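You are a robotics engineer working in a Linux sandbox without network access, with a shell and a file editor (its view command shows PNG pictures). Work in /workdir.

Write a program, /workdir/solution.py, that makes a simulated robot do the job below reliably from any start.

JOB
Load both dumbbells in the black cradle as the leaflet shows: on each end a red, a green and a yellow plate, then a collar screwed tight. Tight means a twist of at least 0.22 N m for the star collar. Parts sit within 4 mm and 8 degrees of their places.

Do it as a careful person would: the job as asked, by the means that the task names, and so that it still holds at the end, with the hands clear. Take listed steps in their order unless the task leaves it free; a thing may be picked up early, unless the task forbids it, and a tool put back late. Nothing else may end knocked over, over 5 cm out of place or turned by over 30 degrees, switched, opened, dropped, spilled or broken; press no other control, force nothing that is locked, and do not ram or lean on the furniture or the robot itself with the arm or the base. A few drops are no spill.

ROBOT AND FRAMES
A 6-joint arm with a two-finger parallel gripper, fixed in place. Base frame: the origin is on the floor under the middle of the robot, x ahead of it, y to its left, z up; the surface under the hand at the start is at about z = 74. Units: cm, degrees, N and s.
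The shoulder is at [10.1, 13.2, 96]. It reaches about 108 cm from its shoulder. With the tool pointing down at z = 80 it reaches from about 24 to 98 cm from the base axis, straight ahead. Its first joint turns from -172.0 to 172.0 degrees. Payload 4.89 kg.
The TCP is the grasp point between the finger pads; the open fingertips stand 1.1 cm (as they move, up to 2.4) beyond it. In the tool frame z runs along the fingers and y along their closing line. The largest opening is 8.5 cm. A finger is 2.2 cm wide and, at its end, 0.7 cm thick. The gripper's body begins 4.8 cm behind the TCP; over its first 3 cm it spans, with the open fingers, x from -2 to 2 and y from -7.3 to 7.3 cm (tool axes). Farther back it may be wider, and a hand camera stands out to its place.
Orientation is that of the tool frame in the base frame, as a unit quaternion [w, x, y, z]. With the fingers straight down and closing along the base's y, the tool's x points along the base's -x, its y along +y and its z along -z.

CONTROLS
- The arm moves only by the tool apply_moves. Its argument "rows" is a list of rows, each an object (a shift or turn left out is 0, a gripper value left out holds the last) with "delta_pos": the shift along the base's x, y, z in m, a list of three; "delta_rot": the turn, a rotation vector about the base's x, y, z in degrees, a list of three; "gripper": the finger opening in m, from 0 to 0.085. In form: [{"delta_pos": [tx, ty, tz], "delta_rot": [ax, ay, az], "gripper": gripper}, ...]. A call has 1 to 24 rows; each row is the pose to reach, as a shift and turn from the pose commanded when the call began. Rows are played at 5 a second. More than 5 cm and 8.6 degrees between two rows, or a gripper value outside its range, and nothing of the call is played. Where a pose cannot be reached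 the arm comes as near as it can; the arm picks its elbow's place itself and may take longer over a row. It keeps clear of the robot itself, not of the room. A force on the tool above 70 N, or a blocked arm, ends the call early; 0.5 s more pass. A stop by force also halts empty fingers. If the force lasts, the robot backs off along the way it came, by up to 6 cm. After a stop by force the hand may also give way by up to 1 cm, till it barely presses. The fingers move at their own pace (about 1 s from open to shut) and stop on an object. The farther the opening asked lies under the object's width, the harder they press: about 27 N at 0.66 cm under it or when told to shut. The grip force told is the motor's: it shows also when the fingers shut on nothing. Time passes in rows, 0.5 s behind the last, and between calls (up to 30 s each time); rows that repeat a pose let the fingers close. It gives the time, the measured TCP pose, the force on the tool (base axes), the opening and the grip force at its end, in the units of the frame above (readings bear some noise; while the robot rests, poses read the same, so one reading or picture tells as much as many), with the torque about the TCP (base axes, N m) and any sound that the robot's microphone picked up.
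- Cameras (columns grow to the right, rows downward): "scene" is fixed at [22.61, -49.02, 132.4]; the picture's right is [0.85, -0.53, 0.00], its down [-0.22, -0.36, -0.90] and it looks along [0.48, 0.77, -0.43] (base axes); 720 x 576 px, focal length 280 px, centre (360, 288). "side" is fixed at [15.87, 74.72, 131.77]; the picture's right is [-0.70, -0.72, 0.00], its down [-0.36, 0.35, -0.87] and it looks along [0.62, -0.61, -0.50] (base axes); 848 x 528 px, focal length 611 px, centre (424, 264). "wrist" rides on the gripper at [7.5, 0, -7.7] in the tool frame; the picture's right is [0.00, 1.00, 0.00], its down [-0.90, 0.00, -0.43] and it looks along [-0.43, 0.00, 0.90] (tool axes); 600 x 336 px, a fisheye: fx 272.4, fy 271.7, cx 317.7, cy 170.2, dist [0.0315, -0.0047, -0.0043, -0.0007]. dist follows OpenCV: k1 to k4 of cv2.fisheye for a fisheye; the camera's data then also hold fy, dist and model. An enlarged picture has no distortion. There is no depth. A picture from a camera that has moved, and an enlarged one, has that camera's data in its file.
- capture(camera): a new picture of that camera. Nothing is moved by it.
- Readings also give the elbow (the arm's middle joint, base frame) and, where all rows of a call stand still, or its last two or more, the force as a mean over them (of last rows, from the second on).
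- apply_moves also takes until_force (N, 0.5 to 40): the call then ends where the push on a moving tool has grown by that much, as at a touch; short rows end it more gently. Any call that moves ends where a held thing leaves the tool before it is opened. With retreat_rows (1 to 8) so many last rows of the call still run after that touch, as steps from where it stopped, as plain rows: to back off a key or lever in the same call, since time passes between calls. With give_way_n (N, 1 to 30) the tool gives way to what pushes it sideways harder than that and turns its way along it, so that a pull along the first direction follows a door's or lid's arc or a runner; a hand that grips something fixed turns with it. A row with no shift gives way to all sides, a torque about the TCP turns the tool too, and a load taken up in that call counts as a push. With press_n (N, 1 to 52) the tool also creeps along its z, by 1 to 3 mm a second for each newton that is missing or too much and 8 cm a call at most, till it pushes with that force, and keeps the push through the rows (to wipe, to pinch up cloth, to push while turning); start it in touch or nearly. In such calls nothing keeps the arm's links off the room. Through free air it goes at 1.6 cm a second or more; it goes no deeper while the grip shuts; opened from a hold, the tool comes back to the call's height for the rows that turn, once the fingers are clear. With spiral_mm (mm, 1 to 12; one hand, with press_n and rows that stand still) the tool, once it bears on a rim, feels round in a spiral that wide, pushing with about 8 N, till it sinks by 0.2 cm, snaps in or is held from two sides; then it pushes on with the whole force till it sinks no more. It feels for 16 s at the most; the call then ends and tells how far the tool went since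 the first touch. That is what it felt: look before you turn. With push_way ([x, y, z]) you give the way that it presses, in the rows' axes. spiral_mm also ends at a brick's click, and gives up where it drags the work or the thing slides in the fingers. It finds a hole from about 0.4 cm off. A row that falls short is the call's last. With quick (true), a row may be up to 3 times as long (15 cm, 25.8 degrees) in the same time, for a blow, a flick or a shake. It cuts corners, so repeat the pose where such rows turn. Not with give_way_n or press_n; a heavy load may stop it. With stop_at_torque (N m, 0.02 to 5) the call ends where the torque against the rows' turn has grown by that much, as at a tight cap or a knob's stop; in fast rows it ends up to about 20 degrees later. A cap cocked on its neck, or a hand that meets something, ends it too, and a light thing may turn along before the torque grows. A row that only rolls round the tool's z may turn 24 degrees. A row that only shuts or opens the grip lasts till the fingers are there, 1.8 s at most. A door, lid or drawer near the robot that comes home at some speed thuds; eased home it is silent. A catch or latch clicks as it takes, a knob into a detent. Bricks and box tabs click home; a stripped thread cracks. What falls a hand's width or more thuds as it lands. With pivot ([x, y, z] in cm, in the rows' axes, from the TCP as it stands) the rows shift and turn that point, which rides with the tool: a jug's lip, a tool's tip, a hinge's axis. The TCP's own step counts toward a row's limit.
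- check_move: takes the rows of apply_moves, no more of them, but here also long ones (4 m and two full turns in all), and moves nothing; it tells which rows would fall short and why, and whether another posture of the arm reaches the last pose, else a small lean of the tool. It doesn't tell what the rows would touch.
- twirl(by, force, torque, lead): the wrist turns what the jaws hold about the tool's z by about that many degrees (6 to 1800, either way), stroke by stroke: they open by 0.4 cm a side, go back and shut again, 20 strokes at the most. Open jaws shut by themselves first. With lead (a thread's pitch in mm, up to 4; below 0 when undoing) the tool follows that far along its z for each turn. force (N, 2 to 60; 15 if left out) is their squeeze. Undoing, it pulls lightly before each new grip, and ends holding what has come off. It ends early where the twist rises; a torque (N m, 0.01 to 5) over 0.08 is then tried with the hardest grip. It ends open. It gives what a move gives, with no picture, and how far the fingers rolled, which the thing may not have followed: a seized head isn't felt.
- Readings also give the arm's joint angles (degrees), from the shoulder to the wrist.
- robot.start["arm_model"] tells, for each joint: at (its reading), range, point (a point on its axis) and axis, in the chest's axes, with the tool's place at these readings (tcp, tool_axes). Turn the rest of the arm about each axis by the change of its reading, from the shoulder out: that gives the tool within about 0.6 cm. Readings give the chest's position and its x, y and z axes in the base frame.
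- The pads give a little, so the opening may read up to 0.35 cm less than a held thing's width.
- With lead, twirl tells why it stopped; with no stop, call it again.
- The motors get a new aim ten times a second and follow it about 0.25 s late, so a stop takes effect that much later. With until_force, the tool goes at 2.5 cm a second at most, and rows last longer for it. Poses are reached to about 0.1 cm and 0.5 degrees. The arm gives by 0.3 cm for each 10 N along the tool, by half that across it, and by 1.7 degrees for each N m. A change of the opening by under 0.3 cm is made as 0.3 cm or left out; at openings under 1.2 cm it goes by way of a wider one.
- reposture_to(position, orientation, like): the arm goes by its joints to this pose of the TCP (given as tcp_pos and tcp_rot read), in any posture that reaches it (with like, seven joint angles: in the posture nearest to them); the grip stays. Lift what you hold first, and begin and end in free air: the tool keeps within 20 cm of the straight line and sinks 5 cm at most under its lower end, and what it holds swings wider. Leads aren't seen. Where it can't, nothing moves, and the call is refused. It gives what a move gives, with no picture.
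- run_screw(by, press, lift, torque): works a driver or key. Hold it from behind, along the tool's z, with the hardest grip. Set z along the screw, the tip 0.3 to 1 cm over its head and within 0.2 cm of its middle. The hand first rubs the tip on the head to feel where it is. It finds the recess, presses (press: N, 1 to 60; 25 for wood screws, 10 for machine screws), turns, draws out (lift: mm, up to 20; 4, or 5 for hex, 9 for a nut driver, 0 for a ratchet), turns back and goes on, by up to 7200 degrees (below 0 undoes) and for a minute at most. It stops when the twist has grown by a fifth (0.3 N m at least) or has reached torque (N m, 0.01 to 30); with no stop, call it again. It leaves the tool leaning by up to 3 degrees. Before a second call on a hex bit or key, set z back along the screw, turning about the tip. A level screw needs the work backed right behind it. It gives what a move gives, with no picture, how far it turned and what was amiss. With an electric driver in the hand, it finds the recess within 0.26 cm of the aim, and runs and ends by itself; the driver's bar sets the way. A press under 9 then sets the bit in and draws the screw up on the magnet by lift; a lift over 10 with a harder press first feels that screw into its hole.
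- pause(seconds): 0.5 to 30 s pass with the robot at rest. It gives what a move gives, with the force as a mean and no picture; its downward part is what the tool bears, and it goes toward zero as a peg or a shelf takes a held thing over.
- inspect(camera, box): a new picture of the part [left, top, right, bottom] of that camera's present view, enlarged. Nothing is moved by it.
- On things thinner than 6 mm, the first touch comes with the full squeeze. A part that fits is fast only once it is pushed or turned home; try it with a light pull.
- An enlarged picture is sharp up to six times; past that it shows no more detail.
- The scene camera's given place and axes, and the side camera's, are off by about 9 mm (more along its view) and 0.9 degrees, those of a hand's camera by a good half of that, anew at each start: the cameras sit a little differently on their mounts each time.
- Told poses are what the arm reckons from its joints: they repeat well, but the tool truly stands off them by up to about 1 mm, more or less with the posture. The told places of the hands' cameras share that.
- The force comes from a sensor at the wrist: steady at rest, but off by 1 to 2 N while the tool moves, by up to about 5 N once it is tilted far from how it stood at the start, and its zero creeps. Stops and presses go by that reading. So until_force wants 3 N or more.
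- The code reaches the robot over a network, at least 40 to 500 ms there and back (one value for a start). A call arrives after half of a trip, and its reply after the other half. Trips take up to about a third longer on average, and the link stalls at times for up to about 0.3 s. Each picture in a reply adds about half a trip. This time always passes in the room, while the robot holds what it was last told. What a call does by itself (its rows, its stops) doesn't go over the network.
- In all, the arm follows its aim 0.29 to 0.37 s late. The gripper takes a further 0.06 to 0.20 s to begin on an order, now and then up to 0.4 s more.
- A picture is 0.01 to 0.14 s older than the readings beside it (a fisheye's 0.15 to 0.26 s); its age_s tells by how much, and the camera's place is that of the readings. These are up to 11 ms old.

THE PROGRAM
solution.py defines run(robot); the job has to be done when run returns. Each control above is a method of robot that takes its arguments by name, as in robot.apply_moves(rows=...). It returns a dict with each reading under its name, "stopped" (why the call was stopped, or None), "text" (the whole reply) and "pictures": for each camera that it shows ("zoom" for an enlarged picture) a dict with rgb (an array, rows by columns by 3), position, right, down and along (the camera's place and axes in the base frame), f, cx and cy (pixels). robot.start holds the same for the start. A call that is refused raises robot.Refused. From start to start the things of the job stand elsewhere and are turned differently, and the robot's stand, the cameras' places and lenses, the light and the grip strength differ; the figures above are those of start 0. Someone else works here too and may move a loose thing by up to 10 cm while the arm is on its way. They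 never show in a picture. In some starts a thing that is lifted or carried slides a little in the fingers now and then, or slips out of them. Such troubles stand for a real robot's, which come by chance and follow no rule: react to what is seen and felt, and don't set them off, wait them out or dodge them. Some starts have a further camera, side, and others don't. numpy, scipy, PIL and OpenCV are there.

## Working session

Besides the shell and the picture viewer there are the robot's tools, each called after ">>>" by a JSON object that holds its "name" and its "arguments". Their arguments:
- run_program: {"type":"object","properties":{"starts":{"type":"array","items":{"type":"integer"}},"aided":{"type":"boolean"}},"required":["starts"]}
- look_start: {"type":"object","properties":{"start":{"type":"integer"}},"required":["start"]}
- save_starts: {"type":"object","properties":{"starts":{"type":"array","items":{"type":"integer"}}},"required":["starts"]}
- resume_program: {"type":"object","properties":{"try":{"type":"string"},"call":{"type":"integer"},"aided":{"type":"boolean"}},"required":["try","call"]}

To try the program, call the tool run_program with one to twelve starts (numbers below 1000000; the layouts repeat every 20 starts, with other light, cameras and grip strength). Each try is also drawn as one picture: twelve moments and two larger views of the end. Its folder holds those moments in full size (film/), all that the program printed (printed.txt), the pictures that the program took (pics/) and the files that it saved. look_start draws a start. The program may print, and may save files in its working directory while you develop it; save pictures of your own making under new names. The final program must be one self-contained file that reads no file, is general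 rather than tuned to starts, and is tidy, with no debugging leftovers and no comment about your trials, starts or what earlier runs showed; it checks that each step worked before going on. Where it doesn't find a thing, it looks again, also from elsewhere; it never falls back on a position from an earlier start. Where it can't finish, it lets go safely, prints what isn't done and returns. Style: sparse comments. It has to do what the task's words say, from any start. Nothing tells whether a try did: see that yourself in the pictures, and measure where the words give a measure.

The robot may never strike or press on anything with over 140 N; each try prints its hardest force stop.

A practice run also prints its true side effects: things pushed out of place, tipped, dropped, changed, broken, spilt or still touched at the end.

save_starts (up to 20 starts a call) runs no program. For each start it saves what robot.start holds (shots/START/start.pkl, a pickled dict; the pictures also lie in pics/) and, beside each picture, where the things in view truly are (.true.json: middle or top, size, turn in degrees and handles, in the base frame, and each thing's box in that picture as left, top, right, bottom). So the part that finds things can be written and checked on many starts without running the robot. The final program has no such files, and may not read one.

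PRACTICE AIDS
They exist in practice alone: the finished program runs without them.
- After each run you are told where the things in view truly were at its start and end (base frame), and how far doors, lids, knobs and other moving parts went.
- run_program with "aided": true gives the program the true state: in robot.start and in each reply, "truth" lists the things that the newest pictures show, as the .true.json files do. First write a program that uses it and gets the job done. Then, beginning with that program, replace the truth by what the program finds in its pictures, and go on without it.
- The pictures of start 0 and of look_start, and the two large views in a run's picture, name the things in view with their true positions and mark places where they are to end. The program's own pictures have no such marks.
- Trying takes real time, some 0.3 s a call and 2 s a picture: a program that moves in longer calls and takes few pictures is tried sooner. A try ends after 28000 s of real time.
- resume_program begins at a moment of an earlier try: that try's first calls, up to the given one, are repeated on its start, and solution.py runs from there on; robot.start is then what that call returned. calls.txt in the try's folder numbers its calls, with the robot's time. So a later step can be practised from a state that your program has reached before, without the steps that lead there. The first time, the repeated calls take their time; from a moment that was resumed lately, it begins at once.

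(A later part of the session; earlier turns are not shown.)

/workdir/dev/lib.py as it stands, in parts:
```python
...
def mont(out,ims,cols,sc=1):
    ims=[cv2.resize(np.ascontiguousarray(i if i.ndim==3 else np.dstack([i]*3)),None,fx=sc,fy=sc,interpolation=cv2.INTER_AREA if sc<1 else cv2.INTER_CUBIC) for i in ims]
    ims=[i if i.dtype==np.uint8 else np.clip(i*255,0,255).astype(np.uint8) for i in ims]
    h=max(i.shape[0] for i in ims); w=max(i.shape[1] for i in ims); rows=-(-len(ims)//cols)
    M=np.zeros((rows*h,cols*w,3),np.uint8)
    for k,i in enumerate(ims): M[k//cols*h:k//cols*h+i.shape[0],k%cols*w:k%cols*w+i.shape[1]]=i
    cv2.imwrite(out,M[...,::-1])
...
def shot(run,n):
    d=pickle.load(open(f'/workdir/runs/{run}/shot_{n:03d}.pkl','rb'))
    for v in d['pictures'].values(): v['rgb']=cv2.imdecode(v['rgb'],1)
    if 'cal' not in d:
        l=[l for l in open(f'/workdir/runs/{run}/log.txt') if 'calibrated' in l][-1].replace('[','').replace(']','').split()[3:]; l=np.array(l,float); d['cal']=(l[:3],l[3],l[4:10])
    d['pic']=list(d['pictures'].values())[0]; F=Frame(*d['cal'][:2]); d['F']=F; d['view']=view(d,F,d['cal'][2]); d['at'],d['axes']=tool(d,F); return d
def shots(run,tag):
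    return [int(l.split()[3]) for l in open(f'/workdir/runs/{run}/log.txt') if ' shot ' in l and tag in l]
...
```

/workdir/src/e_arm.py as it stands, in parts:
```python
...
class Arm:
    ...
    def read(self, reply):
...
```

>>> {"name": "run_program", "arguments": {"starts": [84,85,86,87,88,89,91,92,93,94,95,96]}}

```text
start 84: the program ran to its end; ended at 1560 s after 822 calls; force stops 0; side effects: none; picture: runs/037_start84/film.png
truly, at the start (base frame, cm): dumbbell bar middle [63.3, 30.7, 76.1], turned 173.0 degrees; large red plate middle [86.5, 44.1, 80.3], turned 0.0 degrees; medium green plate middle [86.5, 48.5, 79.6], turned 0.0 degrees; small yellow plate middle [86.5, 39.7, 78.6], turned 0.0 degrees; large red plate middle [86.5, 26.5, 80.3], turned 0.0 degrees; medium green plate middle [86.5, 35.3, 79.6], turned 0.0 degrees; small yellow plate middle [86.5, 30.9, 78.6], turned 0.0 degrees; dumbbell bar middle [64.7, -20.4, 76.1], turned 87.0 degrees; large red plate middle [86.5, -21.3, 80.3], turned 0.0 degrees; medium green plate middle [86.5, -16.9, 79.6], turned 0.0 degrees; small yellow plate middle [86.5, -12.5, 78.6], turned 0.0 degrees; large red plate middle [86.5, -25.7, 80.3], turned 0.0 degrees; medium green plate middle [86.5, -30.1, 79.6], turned 0.0 degrees; small yellow plate middle [86.5, -34.5, 78.6], turned 0.0 degrees; star collar middle [62.1, 1.2, 74.9], turned 178.0 degrees; star collar middle [74.4, 24.9, 74.9], turned 175.0 degrees
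truly, at the end (base frame, cm): dumbbell bar middle [72.0, 6.7, 84.5], turned 180.0 degrees; large red plate middle [72.0, 14.2, 84.4], turned 0.0 degrees; medium green plate middle [72.0, 15.6, 84.4], turned 0.0 degrees; small yellow plate middle [72.0, 16.8, 84.4], turned 180.0 degrees; large red plate middle [86.0, 14.2, 84.4], turned 0.0 degrees; medium green plate middle [86.0, 15.6, 84.4], turned -180.0 degrees; small yellow plate middle [86.0, 16.8, 84.4], turned -180.0 degrees; dumbbell bar middle [86.0, 6.7, 84.5], turned 0.0 degrees; large red plate middle [86.0, -0.8, 84.4], turned 0.0 degrees; medium green plate middle [86.0, -2.1, 84.4], turned -180.0 degrees; small yellow plate middle [91.0, -8.3, 76.1], turned -59.0 degrees; large red plate middle [72.0, -0.8, 84.4], turned 0.0 degrees; medium green plate middle [72.0, -2.1, 84.4], turned 0.0 degrees; small yellow plate middle [86.5, -34.5, 78.6], turned 0.0 degrees; star collar middle [62.1, 1.2, 74.9], turned 178.0 degrees; star collar middle [74.4, 24.9, 74.9], turned 175.0 degrees
Setback in bring_out_collar: stopped in row 6: the held thing left the tool; the commanded pose is now the measured one.
Setback in load_plate: stopped in row 6: the held thing left the tool; the commanded pose is now the measured one.
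Setback in load_plate: stopped in row 7: the held thing left the tool; the commanded pose is now the measured one.
Not done: 0 bar(s) to lay in, 2 plate(s) to load, 4 collar(s) to tighten; stopped in row 7: the held thing left the tool; the commanded pose is now the measured one.

start 85: the program ran to its end; ended at 1950 s after 852 calls; force stops 0; side effects: none; picture: runs/037_start85/film.png
truly, at the start (base frame, cm): dumbbell bar middle [62.5, 31.8, 76.1], turned -176.0 degrees; large red plate middle [81.5, 39.1, 80.3], turned 0.0 degrees; medium green plate middle [81.5, 43.5, 79.6], turned 0.0 degrees; small yellow plate middle [81.5, 34.7, 78.6], turned 0.0 degrees; large red plate middle [81.5, 21.5, 80.3], turned 0.0 degrees; medium green plate middle [81.5, 30.3, 79.6], turned 0.0 degrees; small yellow plate middle [81.5, 25.9, 78.6], turned 0.0 degrees; dumbbell bar middle [54.9, -25.4, 76.1], turned 92.0 degrees; large red plate middle [81.5, -26.3, 80.3], turned 0.0 degrees; medium green plate middle [81.5, -21.9, 79.6], turned 0.0 degrees; small yellow plate middle [81.5, -17.5, 78.6], turned 0.0 degrees; large red plate middle [81.5, -30.7, 80.3], turned 0.0 degrees; medium green plate middle [81.5, -35.1, 79.6], turned 0.0 degrees; small yellow plate middle [81.5, -39.5, 78.6], turned 0.0 degrees; star collar middle [62.7, -11.4, 74.9], turned 175.0 degrees; star collar middle [71.0, 20.9, 74.9], turned -86.0 degrees
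truly, at the end (base frame, cm): dumbbell bar middle [81.0, 1.9, 84.5], turned 0.0 degrees; large red plate middle [67.0, 9.3, 84.4], turned 180.0 degrees; medium green plate middle [67.0, 10.6, 84.4], turned 180.0 degrees; small yellow plate middle [67.0, 11.8, 84.4], turned 0.0 degrees; large red plate middle [81.0, 9.4, 84.5], turned 0.0 degrees; medium green plate middle [81.0, 10.7, 84.4], turned 0.0 degrees; small yellow plate middle [81.0, 11.9, 84.4], turned 0.0 degrees; dumbbell bar middle [67.0, 1.8, 84.5], turned 0.0 degrees; large red plate middle [81.0, -5.6, 84.4], turned 0.0 degrees; medium green plate middle [81.0, -7.0, 84.4], turned 0.0 degrees; small yellow plate middle [80.9, -8.2, 84.4], turned 0.0 degrees; large red plate middle [67.0, -5.7, 84.4], turned 180.0 degrees; medium green plate middle [67.0, -7.1, 84.4], turned -180.0 degrees; small yellow plate middle [67.0, -8.3, 84.4], turned 0.0 degrees; star collar middle [67.0, -9.7, 84.5], turned 0.0 degrees; star collar middle [81.0, 13.4, 84.5], turned 0.0 degrees
Both dumbbells are loaded and their collars are tight.

start 86: the program ran to its end; ended at 2695 s after 1279 calls; force stops 0; side effects: none; picture: runs/037_start86/film.png
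truly, at the start (base frame, cm): dumbbell bar middle [70.0, 31.8, 76.1], turned 176.0 degrees; large red plate middle [91.5, 39.1, 80.3], turned 0.0 degrees; medium green plate middle [91.5, 43.5, 79.6], turned 0.0 degrees; small yellow plate middle [91.5, 34.7, 78.6], turned 0.0 degrees; large red plate middle [91.5, 21.5, 80.3], turned 0.0 degrees; medium green plate middle [91.5, 30.3, 79.6], turned 0.0 degrees; small yellow plate middle [91.5, 25.9, 78.6], turned 0.0 degrees; dumbbell bar middle [70.4, -23.9, 76.1], turned 92.0 degrees; large red plate middle [91.5, -26.3, 80.3], turned 0.0 degrees; medium green plate middle [91.5, -21.9, 79.6], turned 0.0 degrees; small yellow plate middle [91.5, -17.5, 78.6], turned 0.0 degrees; large red plate middle [91.5, -30.7, 80.3], turned 0.0 degrees; medium green plate middle [91.5, -35.1, 79.6], turned 0.0 degrees; small yellow plate middle [91.5, -39.5, 78.6], turned 0.0 degrees; star collar middle [97.4, -9.9, 74.9], turned 130.0 degrees; star collar middle [95.7, 13.4, 74.9], turned 56.0 degrees
truly, at the end (base frame, cm): dumbbell bar middle [77.0, 1.8, 84.5], turned 0.0 degrees; large red plate middle [77.0, 9.3, 84.4], turned 0.0 degrees; medium green plate middle [77.0, 10.6, 84.4], turned 179.0 degrees; small yellow plate middle [77.0, 11.8, 84.4], turned 180.0 degrees; large red plate middle [90.9, 9.3, 84.5], turned -180.0 degrees; medium green plate middle [90.9, 10.6, 84.4], turned 180.0 degrees; small yellow plate middle [90.9, 11.8, 84.4], turned -180.0 degrees; dumbbell bar middle [91.0, 1.8, 84.5], turned 180.0 degrees; large red plate middle [90.9, -5.7, 84.5], turned 180.0 degrees; medium green plate middle [90.9, -7.1, 84.5], turned 180.0 degrees; small yellow plate middle [90.9, -8.3, 84.5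], turned 180.0 degrees; large red plate middle [77.0, -5.7, 84.4], turned 0.0 degrees; medium green plate middle [77.0, -7.1, 84.4], turned 0.0 degrees; small yellow plate middle [77.0, -8.3, 84.4], turned -180.0 degrees; star collar middle [77.0, -9.7, 84.5], turned 0.0 degrees; star collar middle [91.0, -9.7, 84.5], turned 180.0 degrees
Setback in bring_out_collar: a collar has been moved.
Setback in lay_bar: stopped in row 5: the held thing left the tool; the commanded pose is now the measured one.
Setback in load_plate: stopped in row 6: the held thing left the tool; the commanded pose is now the measured one.
Setback in load_plate: stopped in row 6: the held thing left the tool; the commanded pose is now the measured one.
Both dumbbells are loaded and their collars are tight.

start 87: the program ran to its end; ended at 2162 s after 971 calls; force stops 0; side effects: none; picture: runs/037_start87/film.png
truly, at the start (base frame, cm): dumbbell bar middle [65.6, 14.2, 76.1], turned 159.0 degrees; large red plate middle [86.5, 29.1, 80.3], turned 0.0 degrees; medium green plate middle [86.5, 33.5, 79.6], turned 0.0 degrees; small yellow plate middle [86.5, 24.7, 78.6], turned 0.0 degrees; large red plate middle [86.5, 11.5, 80.3], turned 0.0 degrees; medium green plate middle [86.5, 20.3, 79.6], turned 0.0 degrees; small yellow plate middle [86.5, 15.9, 78.6], turned 0.0 degrees; dumbbell bar middle [65.2, -35.7, 76.1], turned 88.0 degrees; large red plate middle [86.5, -36.3, 80.3], turned 0.0 degrees; medium green plate middle [86.5, -31.9, 79.6], turned 0.0 degrees; small yellow plate middle [86.5, -27.5, 78.6], turned 0.0 degrees; large red plate middle [86.5, -40.7, 80.3], turned 0.0 degrees; medium green plate middle [86.5, -45.1, 79.6], turned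 0.0 degrees; small yellow plate middle [86.5, -49.5, 78.6], turned 0.0 degrees; star collar middle [59.4, -12.2, 74.9], turned -30.0 degrees; star collar middle [84.3, 4.9, 74.9], turned 163.0 degrees
truly, at the end (base frame, cm): dumbbell bar middle [72.0, -8.1, 84.5], turned 0.0 degrees; large red plate middle [72.0, -0.6, 84.5], turned 0.0 degrees; medium green plate middle [72.0, 0.8, 84.4], turned 0.0 degrees; small yellow plate middle [72.0, 2.0, 84.5], turned 0.0 degrees; large red plate middle [85.9, -0.7, 84.5], turned -180.0 degrees; medium green plate middle [85.9, 0.6, 84.5], turned -180.0 degrees; small yellow plate middle [85.9, 1.8, 84.5], turned -180.0 degrees; dumbbell bar middle [86.0, -8.2, 84.5], turned 180.0 degrees; large red plate middle [86.0, -15.7, 84.5], turned 180.0 degrees; medium green plate middle [86.0, -17.1, 84.5], turned 180.0 degrees; small yellow plate middle [86.0, -18.3, 84.5], turned 180.0 degrees; large red plate middle [72.0, -15.6, 84.4], turned 0.0 degrees; medium green plate middle [72.0, -16.9, 84.4], turned 0.0 degrees; small yellow plate middle [71.9, -18.1, 84.4], turned 0.0 degrees; star collar middle [72.0, -19.6, 84.5], turned 0.0 degrees; star collar middle [72.0, 3.4, 84.5], turned -180.0 degrees
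Both dumbbells are loaded and their collars are tight.

start 88: the program ran to its end; ended at 2340 s after 1121 calls; force stops 1, the hardest at 70 N; side effects: none; picture: runs/037_start88/film.png
truly, at the start (base frame, cm): dumbbell bar middle [71.5, 22.5, 76.1], turned -165.0 degrees; large red plate middle [86.5, 29.1, 80.3], turned 0.0 degrees; medium green plate middle [86.5, 33.5, 79.6], turned 0.0 degrees; small yellow plate middle [86.5, 24.7, 78.6], turned 0.0 degrees; large red plate middle [86.5, 11.5, 80.3], turned 0.0 degrees; medium green plate middle [86.5, 20.3, 79.6], turned 0.0 degrees; small yellow plate middle [86.5, 15.9, 78.6], turned 0.0 degrees; dumbbell bar middle [63.6, -30.7, 76.1], turned 101.0 degrees; large red plate middle [86.5, -36.3, 80.3], turned 0.0 degrees; medium green plate middle [86.5, -31.9, 79.6], turned 0.0 degrees; small yellow plate middle [86.5, -27.5, 78.6], turned 0.0 degrees; large red plate middle [86.5, -40.7, 80.3], turned 0.0 degrees; medium green plate middle [86.5, -45.1, 79.6], turned 0.0 degrees; small yellow plate middle [86.5, -49.5, 78.6], turned 0.0 degrees; star collar middle [74.5, -21.0, 74.9], turned 33.0 degrees; star collar middle [57.8, -0.3, 74.9], turned -39.0 degrees
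truly, at the end (base frame, cm): dumbbell bar middle [86.0, -8.1, 84.5], turned 0.0 degrees; large red plate middle [72.0, -0.6, 84.4], turned -180.0 degrees; medium green plate middle [72.0, 0.7, 84.4], turned -180.0 degrees; small yellow plate middle [72.0, 1.9, 84.4], turned 180.0 degrees; large red plate middle [86.0, -0.6, 84.4], turned 0.0 degrees; medium green plate middle [86.0, 0.7, 84.4], turned 0.0 degrees; small yellow plate middle [86.0, 1.9, 84.4], turned 0.0 degrees; dumbbell bar middle [72.0, -8.1, 84.5], turned 0.0 degrees; large red plate middle [86.0, -15.6, 84.4], turned 0.0 degrees; medium green plate middle [86.0, -17.0, 84.4], turned 0.0 degrees; small yellow plate middle [86.0, -18.2, 84.4], turned 0.0 degrees; large red plate middle [71.9, -15.6, 84.5], turned 180.0 degrees; medium green plate middle [71.9, -17.0, 84.4], turned 0.0 degrees; small yellow plate middle [71.9, -18.2, 84.5], turned -180.0 degrees; star collar middle [72.0, 3.4, 84.5], turned 0.0 degrees; star collar middle [72.0, -19.6, 84.5], turned 180.0 degrees
Setback in load_plate: stopped in row 9: the held thing left the tool; the commanded pose is now the measured one.
Setback in load_plate: stopped in row 5: the force on the tool passed its limit at 70 N (the readings are from after the stop); the commanded pose is now the measured one.
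Setback in load_plate: stopped in row 5: the held thing left the tool; the commanded pose is now the measured one.
Both dumbbells are loaded and their collars are tight.

start 89: the program ran to its end; ended at 2773 s after 1356 calls; force stops 0; side effects: none; picture: runs/037_start89/film.png
truly, at the start (base frame, cm): dumbbell bar middle [67.1, 33.1, 76.1], turned 176.0 degrees; large red plate middle [91.5, 44.1, 80.3], turned 0.0 degrees; medium green plate middle [91.5, 48.5, 79.6], turned 0.0 degrees; small yellow plate middle [91.5, 39.7, 78.6], turned 0.0 degrees; large red plate middle [91.5, 26.5, 80.3], turned 0.0 degrees; medium green plate middle [91.5, 35.3, 79.6], turned 0.0 degrees; small yellow plate middle [91.5, 30.9, 78.6], turned 0.0 degrees; dumbbell bar middle [74.3, -16.3, 76.1], turned 72.0 degrees; large red plate middle [91.5, -21.3, 80.3], turned 0.0 degrees; medium green plate middle [91.5, -16.9, 79.6], turned 0.0 degrees; small yellow plate middle [91.5, -12.5, 78.6], turned 0.0 degrees; large red plate middle [91.5, -25.7, 80.3], turned 0.0 degrees; medium green plate middle [91.5, -30.1, 79.6], turned 0.0 degrees; small yellow plate middle [91.5, -34.5, 78.6], turned 0.0 degrees; star collar middle [102.3, -3.9, 74.9], turned -83.0 degrees; star collar middle [82.9, 18.3, 74.9], turned -177.0 degrees
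truly, at the end (base frame, cm): dumbbell bar middle [77.0, 6.8, 84.5], turned 0.0 degrees; large red plate middle [77.0, 14.3, 84.4], turned 0.0 degrees; medium green plate middle [77.0, 15.7, 84.4], turned 0.0 degrees; small yellow plate middle [77.0, 16.9, 84.4], turned 0.0 degrees; large red plate middle [90.9, 14.3, 84.4], turned 180.0 degrees; medium green plate middle [90.9, 15.7, 84.4], turned 180.0 degrees; small yellow plate middle [90.9, 16.9, 84.5], turned 180.0 degrees; dumbbell bar middle [91.0, 6.8, 84.5], turned 180.0 degrees; large red plate middle [90.9, -0.7, 84.5], turned 180.0 degrees; medium green plate middle [90.9, -2.0, 84.5], turned 180.0 degrees; small yellow plate middle [90.9, -3.2, 84.5], turned 180.0 degrees; large red plate middle [77.0, -0.7, 84.4], turned 0.0 degrees; medium green plate middle [77.0, -2.0, 84.4], turned 0.0 degrees; small yellow plate middle [77.0, -3.2, 84.4], turned 0.0 degrees; star collar middle [91.0, 18.3, 84.5], turned 180.0 degrees; star collar middle [77.0, -4.7, 84.5], turned -180.0 degrees
Setback in lay_bar: a bar has been moved.
Setback in mount_collar: the collar does not come tight.
Setback in resume_collar: the collar does not come tight.
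Both dumbbells are loaded and their collars are tight.

start 91: the program ran to its end; ended at 2077 s after 907 calls; force stops 0; side effects: none; picture: runs/037_start91/film.png
truly, at the start (base frame, cm): dumbbell bar middle [62.2, 21.3, 76.1], turned -178.0 degrees; large red plate middle [86.5, 34.1, 80.3], turned 0.0 degrees; medium green plate middle [86.5, 38.5, 79.6], turned 0.0 degrees; small yellow plate middle [86.5, 29.7, 78.6], turned 0.0 degrees; large red plate middle [86.5, 16.5, 80.3], turned 0.0 degrees; medium green plate middle [86.5, 25.3, 79.6], turned 0.0 degrees; small yellow plate middle [86.5, 20.9, 78.6], turned 0.0 degrees; dumbbell bar middle [67.3, -31.6, 76.1], turned 83.0 degrees; large red plate middle [86.5, -31.3, 80.3], turned 0.0 degrees; medium green plate middle [86.5, -26.9, 79.6], turned 0.0 degrees; small yellow plate middle [86.5, -22.5, 78.6], turned 0.0 degrees; large red plate middle [86.5, -35.7, 80.3], turned 0.0 degrees; medium green plate middle [86.5, -40.1, 79.6], turned 0.0 degrees; small yellow plate middle [86.5, -44.5, 78.6], turned 0.0 degrees; star collar middle [94.2, -14.1, 74.9], turned -61.0 degrees; star collar middle [71.7, 17.7, 74.9], turned 31.0 degrees
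truly, at the end (base frame, cm): dumbbell bar middle [72.0, -3.2, 84.5], turned 0.0 degrees; large red plate middle [72.0, 4.3, 84.4], turned 0.0 degrees; medium green plate middle [72.0, 5.7, 84.4], turned 0.0 degrees; small yellow plate middle [72.0, 6.9, 84.4], turned 0.0 degrees; large red plate middle [86.0, 4.3, 84.4], turned 0.0 degrees; medium green plate middle [86.0, 5.6, 84.4], turned 0.0 degrees; small yellow plate middle [86.1, 6.8, 84.5], turned 0.0 degrees; dumbbell bar middle [86.0, -3.2, 84.5], turned 0.0 degrees; large red plate middle [86.0, -10.7, 84.4], turned 0.0 degrees; medium green plate middle [86.0, -12.1, 84.4], turned 0.0 degrees; small yellow plate middle [86.0, -13.3, 84.4], turned 0.0 degrees; large red plate middle [72.0, -10.7, 84.4], turned 0.0 degrees; medium green plate middle [72.0, -12.0, 84.4], turned 0.0 degrees; small yellow plate middle [72.0, -13.2, 84.4], turned 0.0 degrees; star collar middle [72.0, -14.6, 84.5], turned 180.0 degrees; star collar middle [72.0, 8.3, 84.5], turned -180.0 degrees
Both dumbbells are loaded and their collars are tight.

start 92: the program ran to its end; ended at 1816 s after 938 calls; force stops 0; side effects: none; picture: runs/037_start92/film.png
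truly, at the start (base frame, cm): dumbbell bar middle [66.8, 34.0, 76.1], turned -163.0 degrees; large red plate middle [81.5, 44.1, 80.3], turned 0.0 degrees; medium green plate middle [81.5, 48.5, 79.6], turned 0.0 degrees; small yellow plate middle [81.5, 39.7, 78.6], turned 0.0 degrees; large red plate middle [81.5, 26.5, 80.3], turned 0.0 degrees; medium green plate middle [81.5, 35.3, 79.6], turned 0.0 degrees; small yellow plate middle [81.5, 30.9, 78.6], turned 0.0 degrees; dumbbell bar middle [70.6, -15.8, 76.1], turned 95.0 degrees; large red plate middle [81.5, -21.3, 80.3], turned 0.0 degrees; medium green plate middle [81.5, -16.9, 79.6], turned 0.0 degrees; small yellow plate middle [81.5, -12.5, 78.6], turned 0.0 degrees; large red plate middle [81.5, -25.7, 80.3], turned 0.0 degrees; medium green plate middle [81.5, -30.1, 79.6], turned 0.0 degrees; small yellow plate middle [81.5, -34.5, 78.6], turned 0.0 degrees; star collar middle [58.6, -15.4, 74.9], turned -147.0 degrees; star collar middle [55.6, 34.5, 74.9], turned -7.0 degrees
truly, at the end (base frame, cm): dumbbell bar middle [81.0, 6.7, 84.5], turned 180.0 degrees; large red plate middle [67.0, 14.2, 84.4], turned 0.0 degrees; medium green plate middle [67.0, 15.6, 84.4], turned 0.0 degrees; small yellow plate middle [67.0, 16.8, 84.4], turned 176.0 degrees; large red plate middle [81.0, 14.2, 84.4], turned 180.0 degrees; medium green plate middle [81.0, 15.6, 84.4], turned 180.0 degrees; small yellow plate middle [81.0, 16.8, 84.4], turned 180.0 degrees; dumbbell bar middle [67.0, 6.7, 84.5], turned -180.0 degrees; large red plate middle [81.0, -0.8, 84.4], turned 0.0 degrees; medium green plate middle [81.0, -2.1, 84.4], turned 180.0 degrees; small yellow plate middle [81.0, -4.9, 84.4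], turned 0.0 degrees; large red plate middle [67.0, -0.8, 84.4], turned -180.0 degrees; medium green plate middle [67.0, -2.1, 84.4], turned 0.0 degrees; small yellow plate middle [79.4, -40.3, 76.7], turned 75.0 degrees; star collar middle [58.6, -15.4, 74.9], turned -147.0 degrees; star collar middle [55.6, 34.5, 74.9], turned -7.0 degrees
Setback in lay_bar: stopped in row 6: the held thing left the tool; the commanded pose is now the measured one.
Setback in load_plate: stopped in row 5: the held thing left the tool; the commanded pose is now the measured one.
Setback in load_plate: a yellow plate was not found.
Setback in load_plate: a yellow plate was not found.
Setback in load_plate: a yellow plate was not found.
Setback in load_plate: a yellow plate was not found.
Setback in load_plate: a yellow plate was not found.
Setback in load_plate: a yellow plate was not found.
Setback in load_plate: a yellow plate was not found.
Setback in load_plate: a yellow plate was not found.
Setback in load_plate: a yellow plate was not found.
Setback in load_plate: a yellow plate was not found.
Setback in load_plate: a yellow plate was not found.
Setback in load_plate: a yellow plate was not found.
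Setback in load_plate: a yellow plate was not found.
Not done: 0 bar(s) to lay in, 1 plate(s) to load, 4 collar(s) to tighten; a yellow plate was not found.

start 93: the program ran to its end; ended at 2019 s after 873 calls; force stops 0; side effects: none; picture: runs/037_start93/film.png
truly, at the start (base frame, cm): dumbbell bar middle [60.2, 19.5, 76.1], turned -168.0 degrees; large red plate middle [81.5, 29.1, 80.3], turned 0.0 degrees; medium green plate middle [81.5, 33.5, 79.6], turned 0.0 degrees; small yellow plate middle [81.5, 24.7, 78.6], turned 0.0 degrees; large red plate middle [81.5, 11.5, 80.3], turned 0.0 degrees; medium green plate middle [81.5, 20.3, 79.6], turned 0.0 degrees; small yellow plate middle [81.5, 15.9, 78.6], turned 0.0 degrees; dumbbell bar middle [59.1, -37.8, 76.1], turned 96.0 degrees; large red plate middle [81.5, -36.3, 80.3], turned 0.0 degrees; medium green plate middle [81.5, -31.9, 79.6], turned 0.0 degrees; small yellow plate middle [81.5, -27.5, 78.6], turned 0.0 degrees; large red plate middle [81.5, -40.7, 80.3], turned 0.0 degrees; medium green plate middle [81.5, -45.1, 79.6], turned 0.0 degrees; small yellow plate middle [81.5, -49.5, 78.6], turned 0.0 degrees; star collar middle [56.7, -16.2, 74.9], turned 74.0 degrees; star collar middle [56.5, -1.2, 74.9], turned 136.0 degrees
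truly, at the end (base frame, cm): dumbbell bar middle [81.0, -8.1, 84.5], turned 180.0 degrees; large red plate middle [67.0, -0.6, 84.4], turned 0.0 degrees; medium green plate middle [67.0, 0.7, 84.4], turned 0.0 degrees; small yellow plate middle [67.0, 1.9, 84.4], turned 0.0 degrees; large red plate middle [80.9, -0.6, 84.5], turned -180.0 degrees; medium green plate middle [80.9, 0.7, 84.5], turned 180.0 degrees; small yellow plate middle [80.9, 1.9, 84.5], turned 180.0 degrees; dumbbell bar middle [67.0, -8.1, 84.5], turned 0.0 degrees; large red plate middle [81.0, -15.6, 84.5], turned 180.0 degrees; medium green plate middle [81.0, -17.0, 84.5], turned 180.0 degrees; small yellow plate middle [81.0, -18.2, 84.5], turned 180.0 degrees; large red plate middle [66.9, -15.6, 84.4], turned 0.0 degrees; medium green plate middle [66.9, -17.0, 84.4], turned 0.0 degrees; small yellow plate middle [67.0, -18.2, 84.4], turned 0.0 degrees; star collar middle [67.0, -19.6, 84.5], turned 0.0 degrees; star collar middle [67.0, 3.4, 84.5], turned 180.0 degrees
Both dumbbells are loaded and their collars are tight.

start 94: the program ran to its end; ended at 2024 s after 943 calls; force stops 0; side effects: none; picture: runs/037_start94/film.png
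truly, at the start (base frame, cm): dumbbell bar middle [58.8, 21.9, 76.1], turned 160.0 degrees; large red plate middle [76.5, 34.1, 80.3], turned 0.0 degrees; medium green plate middle [76.5, 38.5, 79.6], turned 0.0 degrees; small yellow plate middle [76.5, 29.7, 78.6], turned 0.0 degrees; large red plate middle [76.5, 16.5, 80.3], turned 0.0 degrees; medium green plate middle [76.5, 25.3, 79.6], turned 0.0 degrees; small yellow plate middle [76.5, 20.9, 78.6], turned 0.0 degrees; dumbbell bar middle [52.6, -34.2, 76.1], turned 107.0 degrees; large red plate middle [76.5, -31.3, 80.3], turned 0.0 degrees; medium green plate middle [76.5, -26.9, 79.6], turned 0.0 degrees; small yellow plate middle [76.5, -22.5, 78.6], turned 0.0 degrees; large red plate middle [76.5, -35.7, 80.3], turned 0.0 degrees; medium green plate middle [76.5, -40.1, 79.6], turned 0.0 degrees; small yellow plate middle [76.5, -44.5, 78.6], turned 0.0 degrees; star collar middle [63.9, -29.9, 74.9], turned -49.0 degrees; star collar middle [88.5, -2.2, 74.9], turned -169.0 degrees
truly, at the end (base frame, cm): dumbbell bar middle [62.0, -3.1, 84.5], turned 180.0 degrees; large red plate middle [61.9, 4.4, 84.5], turned 180.0 degrees; medium green plate middle [61.9, 5.8, 84.5], turned 180.0 degrees; small yellow plate middle [61.9, 7.0, 84.5], turned 180.0 degrees; large red plate middle [76.0, 4.3, 84.4], turned 0.0 degrees; medium green plate middle [76.0, 5.6, 84.4], turned 0.0 degrees; small yellow plate middle [76.0, 6.8, 84.4], turned 0.0 degrees; dumbbell bar middle [76.0, -3.2, 84.5], turned 0.0 degrees; large red plate middle [76.0, -10.7, 84.4], turned 0.0 degrees; medium green plate middle [76.0, -12.1, 84.4], turned 0.0 degrees; small yellow plate middle [76.0, -13.3, 84.4], turned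 0.0 degrees; large red plate middle [61.9, -10.6, 84.5], turned 180.0 degrees; medium green plate middle [61.9, -11.9, 84.5], turned 180.0 degrees; small yellow plate middle [61.9, -13.1, 84.5], turned 180.0 degrees; star collar middle [76.0, -14.7, 84.5], turned 180.0 degrees; star collar middle [62.0, 8.4, 84.5], turned 180.0 degrees
Setback in bring_out_collar: a collar has been moved.
Both dumbbells are loaded and their collars are tight.

start 95: the program ran to its end; ended at 1835 s after 856 calls; force stops 0; side effects: none; picture: runs/037_start95/film.png
truly, at the start (base frame, cm): dumbbell bar middle [62.7, 31.5, 76.1], turned 178.0 degrees; large red plate middle [86.5, 39.1, 80.3], turned 0.0 degrees; medium green plate middle [86.5, 43.5, 79.6], turned 0.0 degrees; small yellow plate middle [86.5, 34.7, 78.6], turned 0.0 degrees; large red plate middle [86.5, 21.5, 80.3], turned 0.0 degrees; medium green plate middle [86.5, 30.3, 79.6], turned 0.0 degrees; small yellow plate middle [86.5, 25.9, 78.6], turned 0.0 degrees; dumbbell bar middle [71.1, -28.9, 76.1], turned 79.0 degrees; large red plate middle [86.5, -26.3, 80.3], turned 0.0 degrees; medium green plate middle [86.5, -21.9, 79.6], turned 0.0 degrees; small yellow plate middle [86.5, -17.5, 78.6], turned 0.0 degrees; large red plate middle [86.5, -30.7, 80.3], turned 0.0 degrees; medium green plate middle [86.5, -35.1, 79.6], turned 0.0 degrees; small yellow plate middle [86.5, -39.5, 78.6], turned 0.0 degrees; star collar middle [75.4, -10.2, 74.9], turned -175.0 degrees; star collar middle [73.8, 17.8, 74.9], turned 6.0 degrees
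truly, at the end (base frame, cm): dumbbell bar middle [72.0, 1.9, 84.5], turned 180.0 degrees; large red plate middle [71.9, 9.4, 84.5], turned 180.0 degrees; medium green plate middle [71.9, 10.7, 84.5], turned 180.0 degrees; small yellow plate middle [71.9, 11.9, 84.5], turned 180.0 degrees; large red plate middle [86.0, 9.3, 84.5], turned 0.0 degrees; medium green plate middle [86.0, 10.6, 84.5], turned 0.0 degrees; small yellow plate middle [86.0, 11.8, 84.5], turned 0.0 degrees; dumbbell bar middle [86.0, 1.8, 84.5], turned 0.0 degrees; large red plate middle [86.0, -5.7, 84.4], turned 0.0 degrees; medium green plate middle [86.0, -7.1, 84.4], turned 0.0 degrees; small yellow plate middle [85.9, -8.3, 84.4], turned 0.0 degrees; large red plate middle [71.9, -5.6, 84.5], turned 180.0 degrees; medium green plate middle [71.9, -7.0, 84.5], turned 180.0 degrees; small yellow plate middle [71.9, -8.2, 84.5], turned 180.0 degrees; star collar middle [86.0, -9.7, 84.5], turned -180.0 degrees; star collar middle [72.0, 13.4, 84.5], turned 180.0 degrees
Both dumbbells are loaded and their collars are tight.

start 96: the program ran to its end; ended at 2248 s after 921 calls; force stops 0; side effects: none; picture: runs/037_start96/film.png
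truly, at the start (base frame, cm): dumbbell bar middle [57.4, 13.9, 76.1], turned -168.0 degrees; large red plate middle [81.5, 24.1, 80.3], turned 0.0 degrees; medium green plate middle [81.5, 28.5, 79.6], turned 0.0 degrees; small yellow plate middle [81.5, 19.7, 78.6], turned 0.0 degrees; large red plate middle [81.5, 6.5, 80.3], turned 0.0 degrees; medium green plate middle [81.5, 15.3, 79.6], turned 0.0 degrees; small yellow plate middle [81.5, 10.9, 78.6], turned 0.0 degrees; dumbbell bar middle [56.7, -42.5, 76.1], turned 85.0 degrees; large red plate middle [81.5, -41.3, 80.3], turned 0.0 degrees; medium green plate middle [81.5, -36.9, 79.6], turned 0.0 degrees; small yellow plate middle [81.5, -32.5, 78.6], turned 0.0 degrees; large red plate middle [81.5, -45.7, 80.3], turned 0.0 degrees; medium green plate middle [81.5, -50.1, 79.6], turned 0.0 degrees; small yellow plate middle [81.5, -54.5, 78.6], turned 0.0 degrees; star collar middle [68.1, -31.4, 74.9], turned 34.0 degrees; star collar middle [84.5, -0.8, 74.9], turned 72.0 degrees
truly, at the end (base frame, cm): dumbbell bar middle [67.0, -13.1, 84.5], turned 0.0 degrees; large red plate middle [67.0, -5.6, 84.4], turned 0.0 degrees; medium green plate middle [67.0, -4.2, 84.4], turned 0.0 degrees; small yellow plate middle [67.0, -3.0, 84.4], turned 0.0 degrees; large red plate middle [81.0, -5.6, 84.4], turned 0.0 degrees; medium green plate middle [81.0, -4.3, 84.4], turned 0.0 degrees; small yellow plate middle [81.0, -3.1, 84.4], turned 0.0 degrees; dumbbell bar middle [81.0, -13.1, 84.5], turned 0.0 degrees; large red plate middle [81.0, -20.6, 84.4], turned 0.0 degrees; medium green plate middle [81.0, -22.0, 84.4], turned 0.0 degrees; small yellow plate middle [81.0, -23.2, 84.4], turned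 0.0 degrees; large red plate middle [66.9, -20.6, 84.5], turned 0.0 degrees; medium green plate middle [66.9, -21.9, 84.5], turned 0.0 degrees; small yellow plate middle [66.9, -23.1, 84.5], turned 0.0 degrees; star collar middle [81.0, -24.6, 84.5], turned 180.0 degrees; star collar middle [67.0, -24.6, 84.5], turned 180.0 degrees
Setback in lay_bar: a bar has been moved.
Setback in load_plate: stopped in row 6: the held thing left the tool; the commanded pose is now the measured one.
Both dumbbells are loaded and their collars are tight.
```

```bash
cd /workdir; grep -n "TROUBLE\|!!" runs/037_start84/log.txt | cut -c1-200; grep -v "shot\|cradled\|racks\| stack" runs/037_start84/log.txt | awk '$1>=440' | cut -c1-200 | head -90
```

```text
41:  51   72.6    !! stopped in row 6: the held thing left the tool; the commanded pose is now the measured one | sound: None
42:  51   72.6 TROUBLE stopped in row 6: the held thing left the tool; the commanded pose is now the measured one
110: 144  246.6    !! stopped in row 6: the held thing left the tool; the commanded pose is now the measured one | sound: None
111: 144  246.6 TROUBLE stopped in row 6: the held thing left the tool; the commanded pose is now the measured one
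294: 427  788.3    !! stopped in row 7: the held thing left the tool; the commanded pose is now the measured one | sound: None
295: 427  788.3 TROUBLE stopped in row 7: the held thing left the tool; the commanded pose is now the measured one
 442  810.5 stray? yellow 0.74 [6.00 -17.00 1.00]
 448  827.3 examined yellow [7.28 -15.97 2.47] [-0.01 0.43 0.90] 0.70
 448  827.3 stock () ((0.80 [-4.52 17.79 0.90] -5.05) (0.78 [-16.84 -5.85 0.90] -2.47) (0.77 [-5.02 -15.09 0.90] -87.06) (0.62 [-4.36 35.88 0.90] 19.86))
 448  827.3 STEP load_plate (yellow (7.00 -1))
 451  827.3 drag [7.28 -15.97 2.47] [6.76 1.81 0.00] (-103.67 [-0.10 0.44 -0.00])
 473  870.7 stray? yellow 0.72 [11.50 -17.00 3.50]
 479  887.5 examined yellow [10.99 -15.52 2.31] [0.13 0.38 0.92] 0.59
 479  887.5 stock () ((0.79 [-4.57 17.83 0.90] -5.18) (0.78 [-16.87 -5.87 0.90] -2.84) (0.74 [-5.00 -15.09 0.90] -28.47) (0.60 [-4.38 35.82 0.90] 19.04))
 479  887.5 STEP load_plate (yellow (7.00 -1))
 480  887.5 drag [10.99 -15.52 2.31] [3.86 1.04 0.00] (-105.00 [0.00 0.44 -0.00])
 502  929.1 stray? yellow 0.71 [13.50 -18.00 1.00]
 508  945.8 examined yellow [11.58 -15.58 2.29] [0.11 0.37 0.92] 0.71
 508  945.8 stock () ((0.79 [-16.82 -5.90 0.90] -2.91) (0.79 [-4.52 17.80 0.90] -5.13) (0.75 [-5.05 -15.07 0.90] -27.86) (0.57 [-4.30 35.75 0.90] 80.72))
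 508  945.8 STEP load_plate (yellow (7.00 -1))
 510  945.8 drag [11.58 -15.58 2.29] [3.46 2.00 0.00] (-90.00 [0.00 0.44 -0.00])
 530  984.0 stray? yellow 0.73 [13.50 -18.00 1.00]
 536 1000.9 examined yellow [11.64 -15.55 2.27] [0.11 0.37 0.92] 0.70
 536 1000.9 stock () ((0.79 [-4.53 17.79 0.90] -4.90) (0.78 [-16.89 -5.90 0.90] -2.48) (0.73 [-5.03 -15.08 0.90] 32.45) (0.55 [-4.25 35.65 0.90] 20.71))
 536 1000.9 STEP load_plate (yellow (7.00 -1))
 538 1000.9 drag [11.64 -15.55 2.27] [3.46 2.00 0.00] (-90.00 [0.00 0.44 -0.00])
 558 1039.0 stray? yellow 0.72 [12.00 -17.00 3.50]
 564 1056.1 examined yellow [11.78 -15.50 2.22] [0.10 0.37 0.93] 0.66
 564 1056.1 stock () ((0.78 [-4.55 17.77 0.90] -4.53) (0.78 [-16.84 -5.93 0.90] -3.56) (0.75 [-5.04 -15.06 0.90] -26.89) (0.54 [-4.34 35.93 0.90] 19.05))
 564 1056.1 STEP load_plate (yellow (7.00 -1))
 566 1056.1 drag [11.78 -15.50 2.22] [3.46 2.00 0.00] (-90.00 [0.00 0.44 -0.00])
 586 1094.1 stray? yellow 0.73 [13.50 -18.00 1.00]
 592 1110.6 examined yellow [11.91 -15.40 2.17] [0.09 0.36 0.93] 0.73
 592 1110.6 stock () ((0.79 [-16.83 -5.91 0.90] -1.74) (0.78 [-4.53 17.81 0.90] -5.06) (0.76 [-5.03 -15.07 0.90] -88.00) (0.58 [-4.25 35.69 0.90] 20.99))
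 592 1110.6 STEP load_plate (yellow (7.00 -1))
 593 1110.6 drag [11.91 -15.40 2.17] [2.00 3.46 0.00] (-90.00 [0.00 0.70 -0.00])
 615 1153.0 stray? yellow 0.72 [13.50 -18.00 1.00]
 621 1168.6 examined yellow [11.91 -15.42 2.22] [0.09 0.36 0.93] 0.72
 621 1168.6 stock () ((0.80 [-16.80 -5.93 0.90] -3.02) (0.79 [-4.55 17.79 0.90] -5.17) (0.75 [-4.99 -15.06 0.90] 32.24) (0.57 [-4.37 35.87 0.90] 21.58))
 621 1168.6 STEP load_plate (yellow (7.00 -1))
 623 1168.6 drag [11.91 -15.42 2.22] [3.46 2.00 0.00] (-90.00 [0.00 0.44 -0.00])
 643 1206.1 stray? yellow 0.74 [13.50 -18.00 1.00]
 649 1222.0 examined yellow [12.09 -15.41 2.19] [0.23 0.29 0.93] 0.70
 649 1222.0 stock () ((0.79 [-16.87 -5.88 0.90] -2.22) (0.79 [-4.52 17.78 0.90] -4.85) (0.74 [-5.05 -15.06 0.90] -28.48) (0.58 [-4.32 35.80 0.90] 20.06))
 649 1222.0 STEP load_plate (yellow (7.00 -1))
 650 1222.0 drag [12.09 -15.41 2.19] [2.83 2.83 0.00] (-90.00 [0.00 0.44 -0.00])
 670 1259.8 stray? yellow 0.76 [13.50 -18.00 1.00]
 676 1275.7 examined yellow [12.05 -15.40 2.23] [0.20 0.30 0.93] 0.73
 676 1275.7 stock () ((0.79 [-16.87 -5.89 0.90] -2.08) (0.79 [-4.52 17.83 0.90] -5.59) (0.74 [-5.07 -15.04 0.90] -89.04) (0.59 [-4.26 35.64 0.90] -39.08))
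 676 1275.7 STEP load_plate (yellow (7.00 -1))
 677 1275.7 drag [12.05 -15.40 2.23] [2.83 2.83 0.00] (-90.00 [0.00 0.44 -0.00])
 697 1313.9 stray? yellow 0.74 [13.50 -18.00 1.00]
 703 1330.9 examined yellow [12.04 -15.41 2.20] [0.20 0.30 0.93] 0.71
 703 1330.9 stock () ((0.80 [-16.85 -5.91 0.90] -2.32) (0.79 [-4.46 17.82 0.90] -4.67) (0.74 [-5.00 -15.04 0.90] -28.28) (0.56 [-4.35 35.87 0.90] 79.11))
 703 1330.9 STEP load_plate (yellow (7.00 -1))
 705 1330.9 drag [12.04 -15.41 2.20] [2.83 2.83 0.00] (-103.67 [-0.10 0.44 -0.00])
 727 1372.8 stray? yellow 0.74 [13.50 -18.00 1.00]
 733 1388.6 examined yellow [12.04 -15.41 2.21] [0.20 0.30 0.93] 0.71
 733 1388.6 stock () ((0.79 [-4.55 17.84 0.90] -5.33) (0.78 [-16.88 -5.92 0.90] -2.81) (0.75 [-5.01 -15.09 0.90] -87.78) (0.59 [-4.33 35.89 0.90] 18.86))
 733 1388.6 STEP load_plate (yellow (7.00 -1))
 735 1388.6 drag [12.04 -15.41 2.21] [2.83 2.83 0.00] (-103.67 [-0.10 0.44 -0.00])
 757 1430.2 stray? yellow 0.75 [13.50 -18.00 1.00]
 763 1445.8 examined yellow [12.06 -15.41 2.22] [0.23 0.29 0.93] 0.72
 763 1445.8 stock () ((0.80 [-4.53 17.82 0.90] -4.36) (0.79 [-16.81 -5.92 0.90] -3.05) (0.75 [-5.01 -15.07 0.90] 30.55) (0.60 [-4.34 35.84 0.90] 19.06))
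 763 1445.8 STEP load_plate (yellow (7.00 -1))
 764 1445.8 drag [12.06 -15.41 2.22] [2.83 2.83 0.00] (-90.00 [0.00 0.44 -0.00])
 784 1483.2 stray? yellow 0.74 [13.50 -18.00 1.00]
 790 1498.9 examined yellow [12.04 -15.39 2.22] [0.16 0.32 0.93] 0.73
 790 1498.9 stock () ((0.79 [-16.87 -5.87 0.90] -1.91) (0.78 [-4.49 17.79 0.90] -4.75) (0.75 [-5.04 -15.06 0.90] -27.31) (0.55 [-4.22 35.63 0.90] -41.11))
 790 1498.9 STEP load_plate (yellow (7.00 -1))
 792 1498.9 drag [12.04 -15.39 2.22] [2.83 2.83 0.00] (-103.67 [-0.10 0.44 -0.00])
 814 1540.3 stray? yellow 0.74 [13.50 -18.00 1.00]
 820 1556.0 examined yellow [12.00 -15.37 2.20] [0.09 0.36 0.93] 0.72
 820 1556.0 stock () ((0.78 [-4.50 17.81 0.90] -4.65) (0.78 [-16.83 -5.88 0.90] -2.14) (0.73 [-4.93 -15.10 0.90] 32.77) (0.54 [-4.22 35.61 0.90] -40.81))
 822 1559.5 END
```

View /workdir/runs/037_start84/film.png

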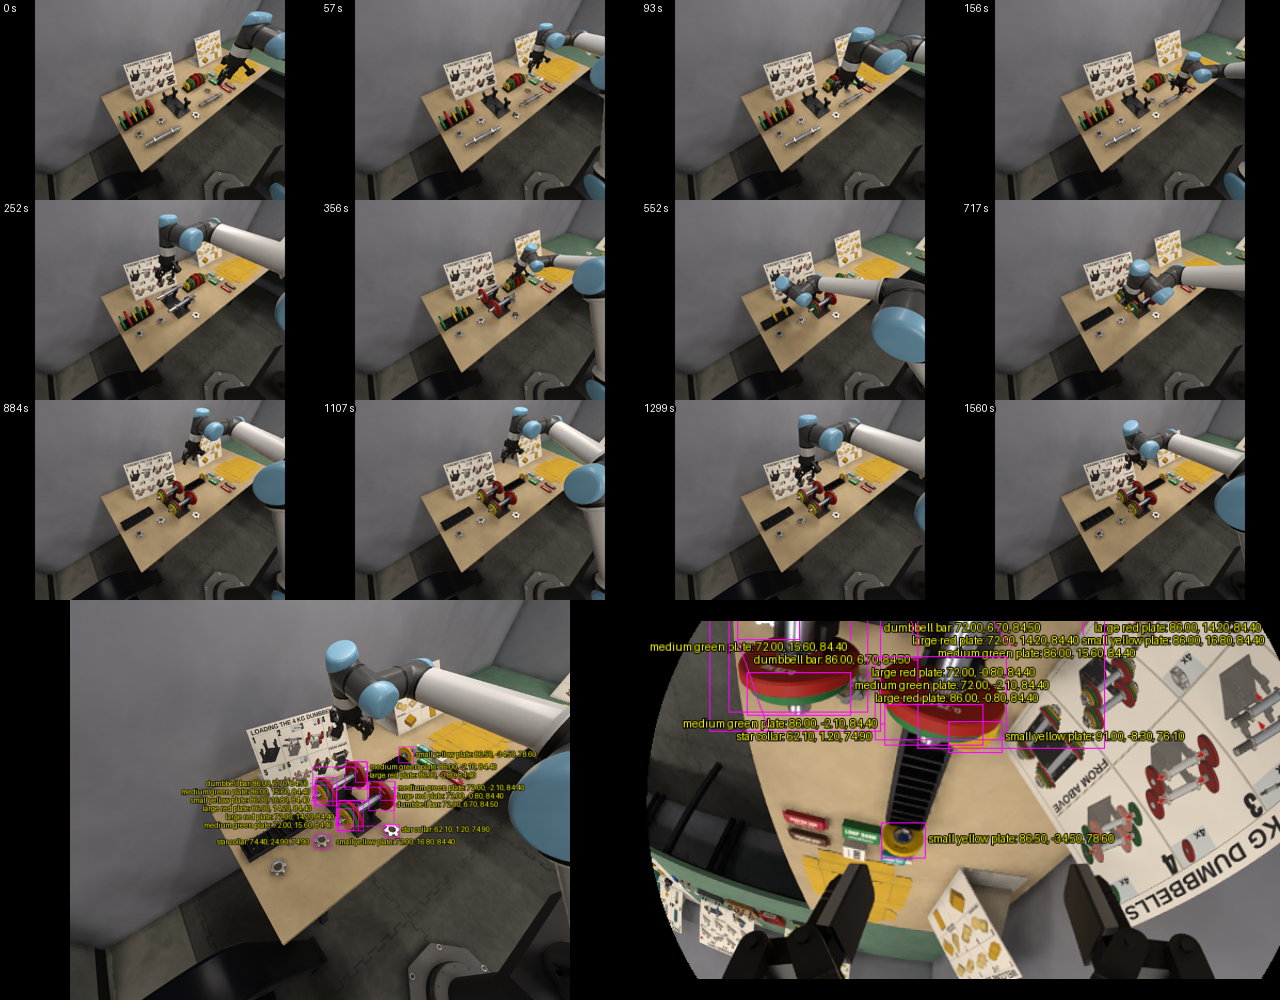

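```bash
cd /workdir && grep "edge, leaf" runs/037_start84/log.txt; cat > /tmp/t.py <<'E'
exec(open('/workdir/dev/lib.py').read())
run='037_start84'
ns=shots(run,'examine'); print(ns)
mont('pics/m.png',[shot(run,n)['view'].rgb for n in ns[-45:][:0]+[n for n in ns if n>0][ -45:][:0]+ns[-45:-39]],3,0.6)
E
python3 /tmp/t.py; grep -v "shot\|cradled\|racks\| stack" runs/037_start92/log.txt | awk '$1>=425' | cut -c1-200 | head -40
```

```text
  22   35.8 edge, leaflet (-24.08 0.00) ([20.50 2.25 0.00] -8.00)
[72, 73, 74, 81, 82, 83, 90, 91, 92, 99, 100, 101, 108, 109, 110, 117, 118, 119, 126, 127, 128, 135, 136, 137, 144, 145, 146, 153, 154, 155, 162, 163, 164, 171, 172, 173, 180, 181, 182, 189, 190, 191]
 440  838.3 stray? yellow 0.26 [-25.50 2.00 1.00]
 447  850.9 examined yellow [-24.94 -16.52 7.57] [-0.90 0.15 -0.41] 0.00
 449  854.6 stray? yellow 0.26 [-25.50 2.00 1.00]
 449  854.6 stock () ((0.81 [-18.32 27.44 0.90] -6.88) (0.80 [-15.35 -22.45 0.90] -88.72) (0.78 [-16.58 8.04 0.90] 21.71) (0.77 [-15.89 -38.14 0.90] -0.98))
 449  854.6 STEP load_plate (yellow (-7.00 -1))
 449  854.6 TROUBLE a yellow plate was not found
 477  913.3 stray? yellow 0.26 [-25.50 2.00 1.00]
 484  926.2 examined yellow [-8.54 3.58 1.79] [0.21 -0.14 0.97] 0.00
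 486  929.9 stray? yellow 0.26 [-25.50 2.00 1.00]
 486  929.9 stock () ((0.83 [-18.33 27.43 0.90] -6.47) (0.81 [-15.39 -22.44 0.90] -26.61) (0.78 [-16.58 8.04 0.90] 21.86) (0.76 [-15.85 -38.11 0.90] 0.20))
 486  929.9 STEP load_plate (yellow (-7.00 -1))
 486  929.9 TROUBLE a yellow plate was not found
 514  988.2 stray? yellow 0.26 [-25.50 2.00 1.00]
 521 1000.8 examined yellow [-36.91 -5.39 5.00] [-0.99 0.00 0.15] 0.00
 523 1004.6 stray? yellow 0.26 [-25.50 2.00 1.00]
 523 1004.6 stock () ((0.82 [-18.35 27.43 0.90] -7.23) (0.80 [-15.38 -22.45 0.90] -27.55) (0.80 [-16.62 8.06 0.90] 21.99) (0.78 [-15.87 -38.16 0.90] -0.64))
 523 1004.6 STEP load_plate (yellow (-7.00 -1))
 523 1004.6 TROUBLE a yellow plate was not found
 537 1028.2 stray? yellow 0.26 [-28.00 11.50 1.00]
 543 1043.9 examined yellow [-27.43 -7.02 7.58] [-0.90 0.15 -0.41] 0.00
 545 1048.0 stray? yellow 0.26 [-28.00 11.50 1.00]
 547 1053.9 stray? yellow 0.26 [-28.00 11.50 1.00]
 549 1058.3 stray? yellow 0.26 [-28.00 11.50 1.00]
 551 1062.0 stray? yellow 0.26 [-28.00 11.50 1.00]
 553 1066.1 stray? yellow 0.26 [-28.00 11.50 1.00]
 555 1069.7 stray? yellow 0.26 [-28.00 11.50 1.00]
 557 1074.8 stray? yellow 0.26 [-25.50 2.00 1.00]
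 564 1087.4 examined yellow [-23.90 -14.65 7.55] [-0.73 0.66 -0.15] 0.00
 564 1087.4 stray? yellow 0.26 [-28.00 11.50 1.00]
 566 1091.0 stray? yellow 0.26 [-25.50 2.00 1.00]
 566 1091.0 stray? yellow 0.26 [-28.00 11.50 1.00]
 566 1091.0 stock () ((0.81 [-18.32 27.45 0.90] -6.66) (0.80 [-16.56 8.06 0.90] -38.94) (0.79 [-15.39 -22.46 0.90] -27.78) (0.77 [-15.87 -38.16 0.90] -0.23))
 566 1091.0 STEP load_plate (yellow (-7.00 -1))
 566 1091.0 TROUBLE a yellow plate was not found
 594 1146.8 stray? yellow 0.26 [-25.50 2.00 1.00]
 601 1159.2 examined yellow [-8.54 3.58 1.79] [0.21 -0.14 0.97] 0.00
 603 1162.8 stray? yellow 0.26 [-25.50 2.00 1.00]
 603 1162.8 stock () ((0.82 [-18.20 27.52 0.90] -5.64) (0.81 [-15.40 -22.45 0.90] -27.64) (0.78 [-16.45 8.18 0.90] 20.89) (0.78 [-15.87 -38.14 0.90] -0.25))
 603 1162.8 STEP load_plate (yellow (-7.00 -1))
 603 1162.8 TROUBLE a yellow plate was not found
```

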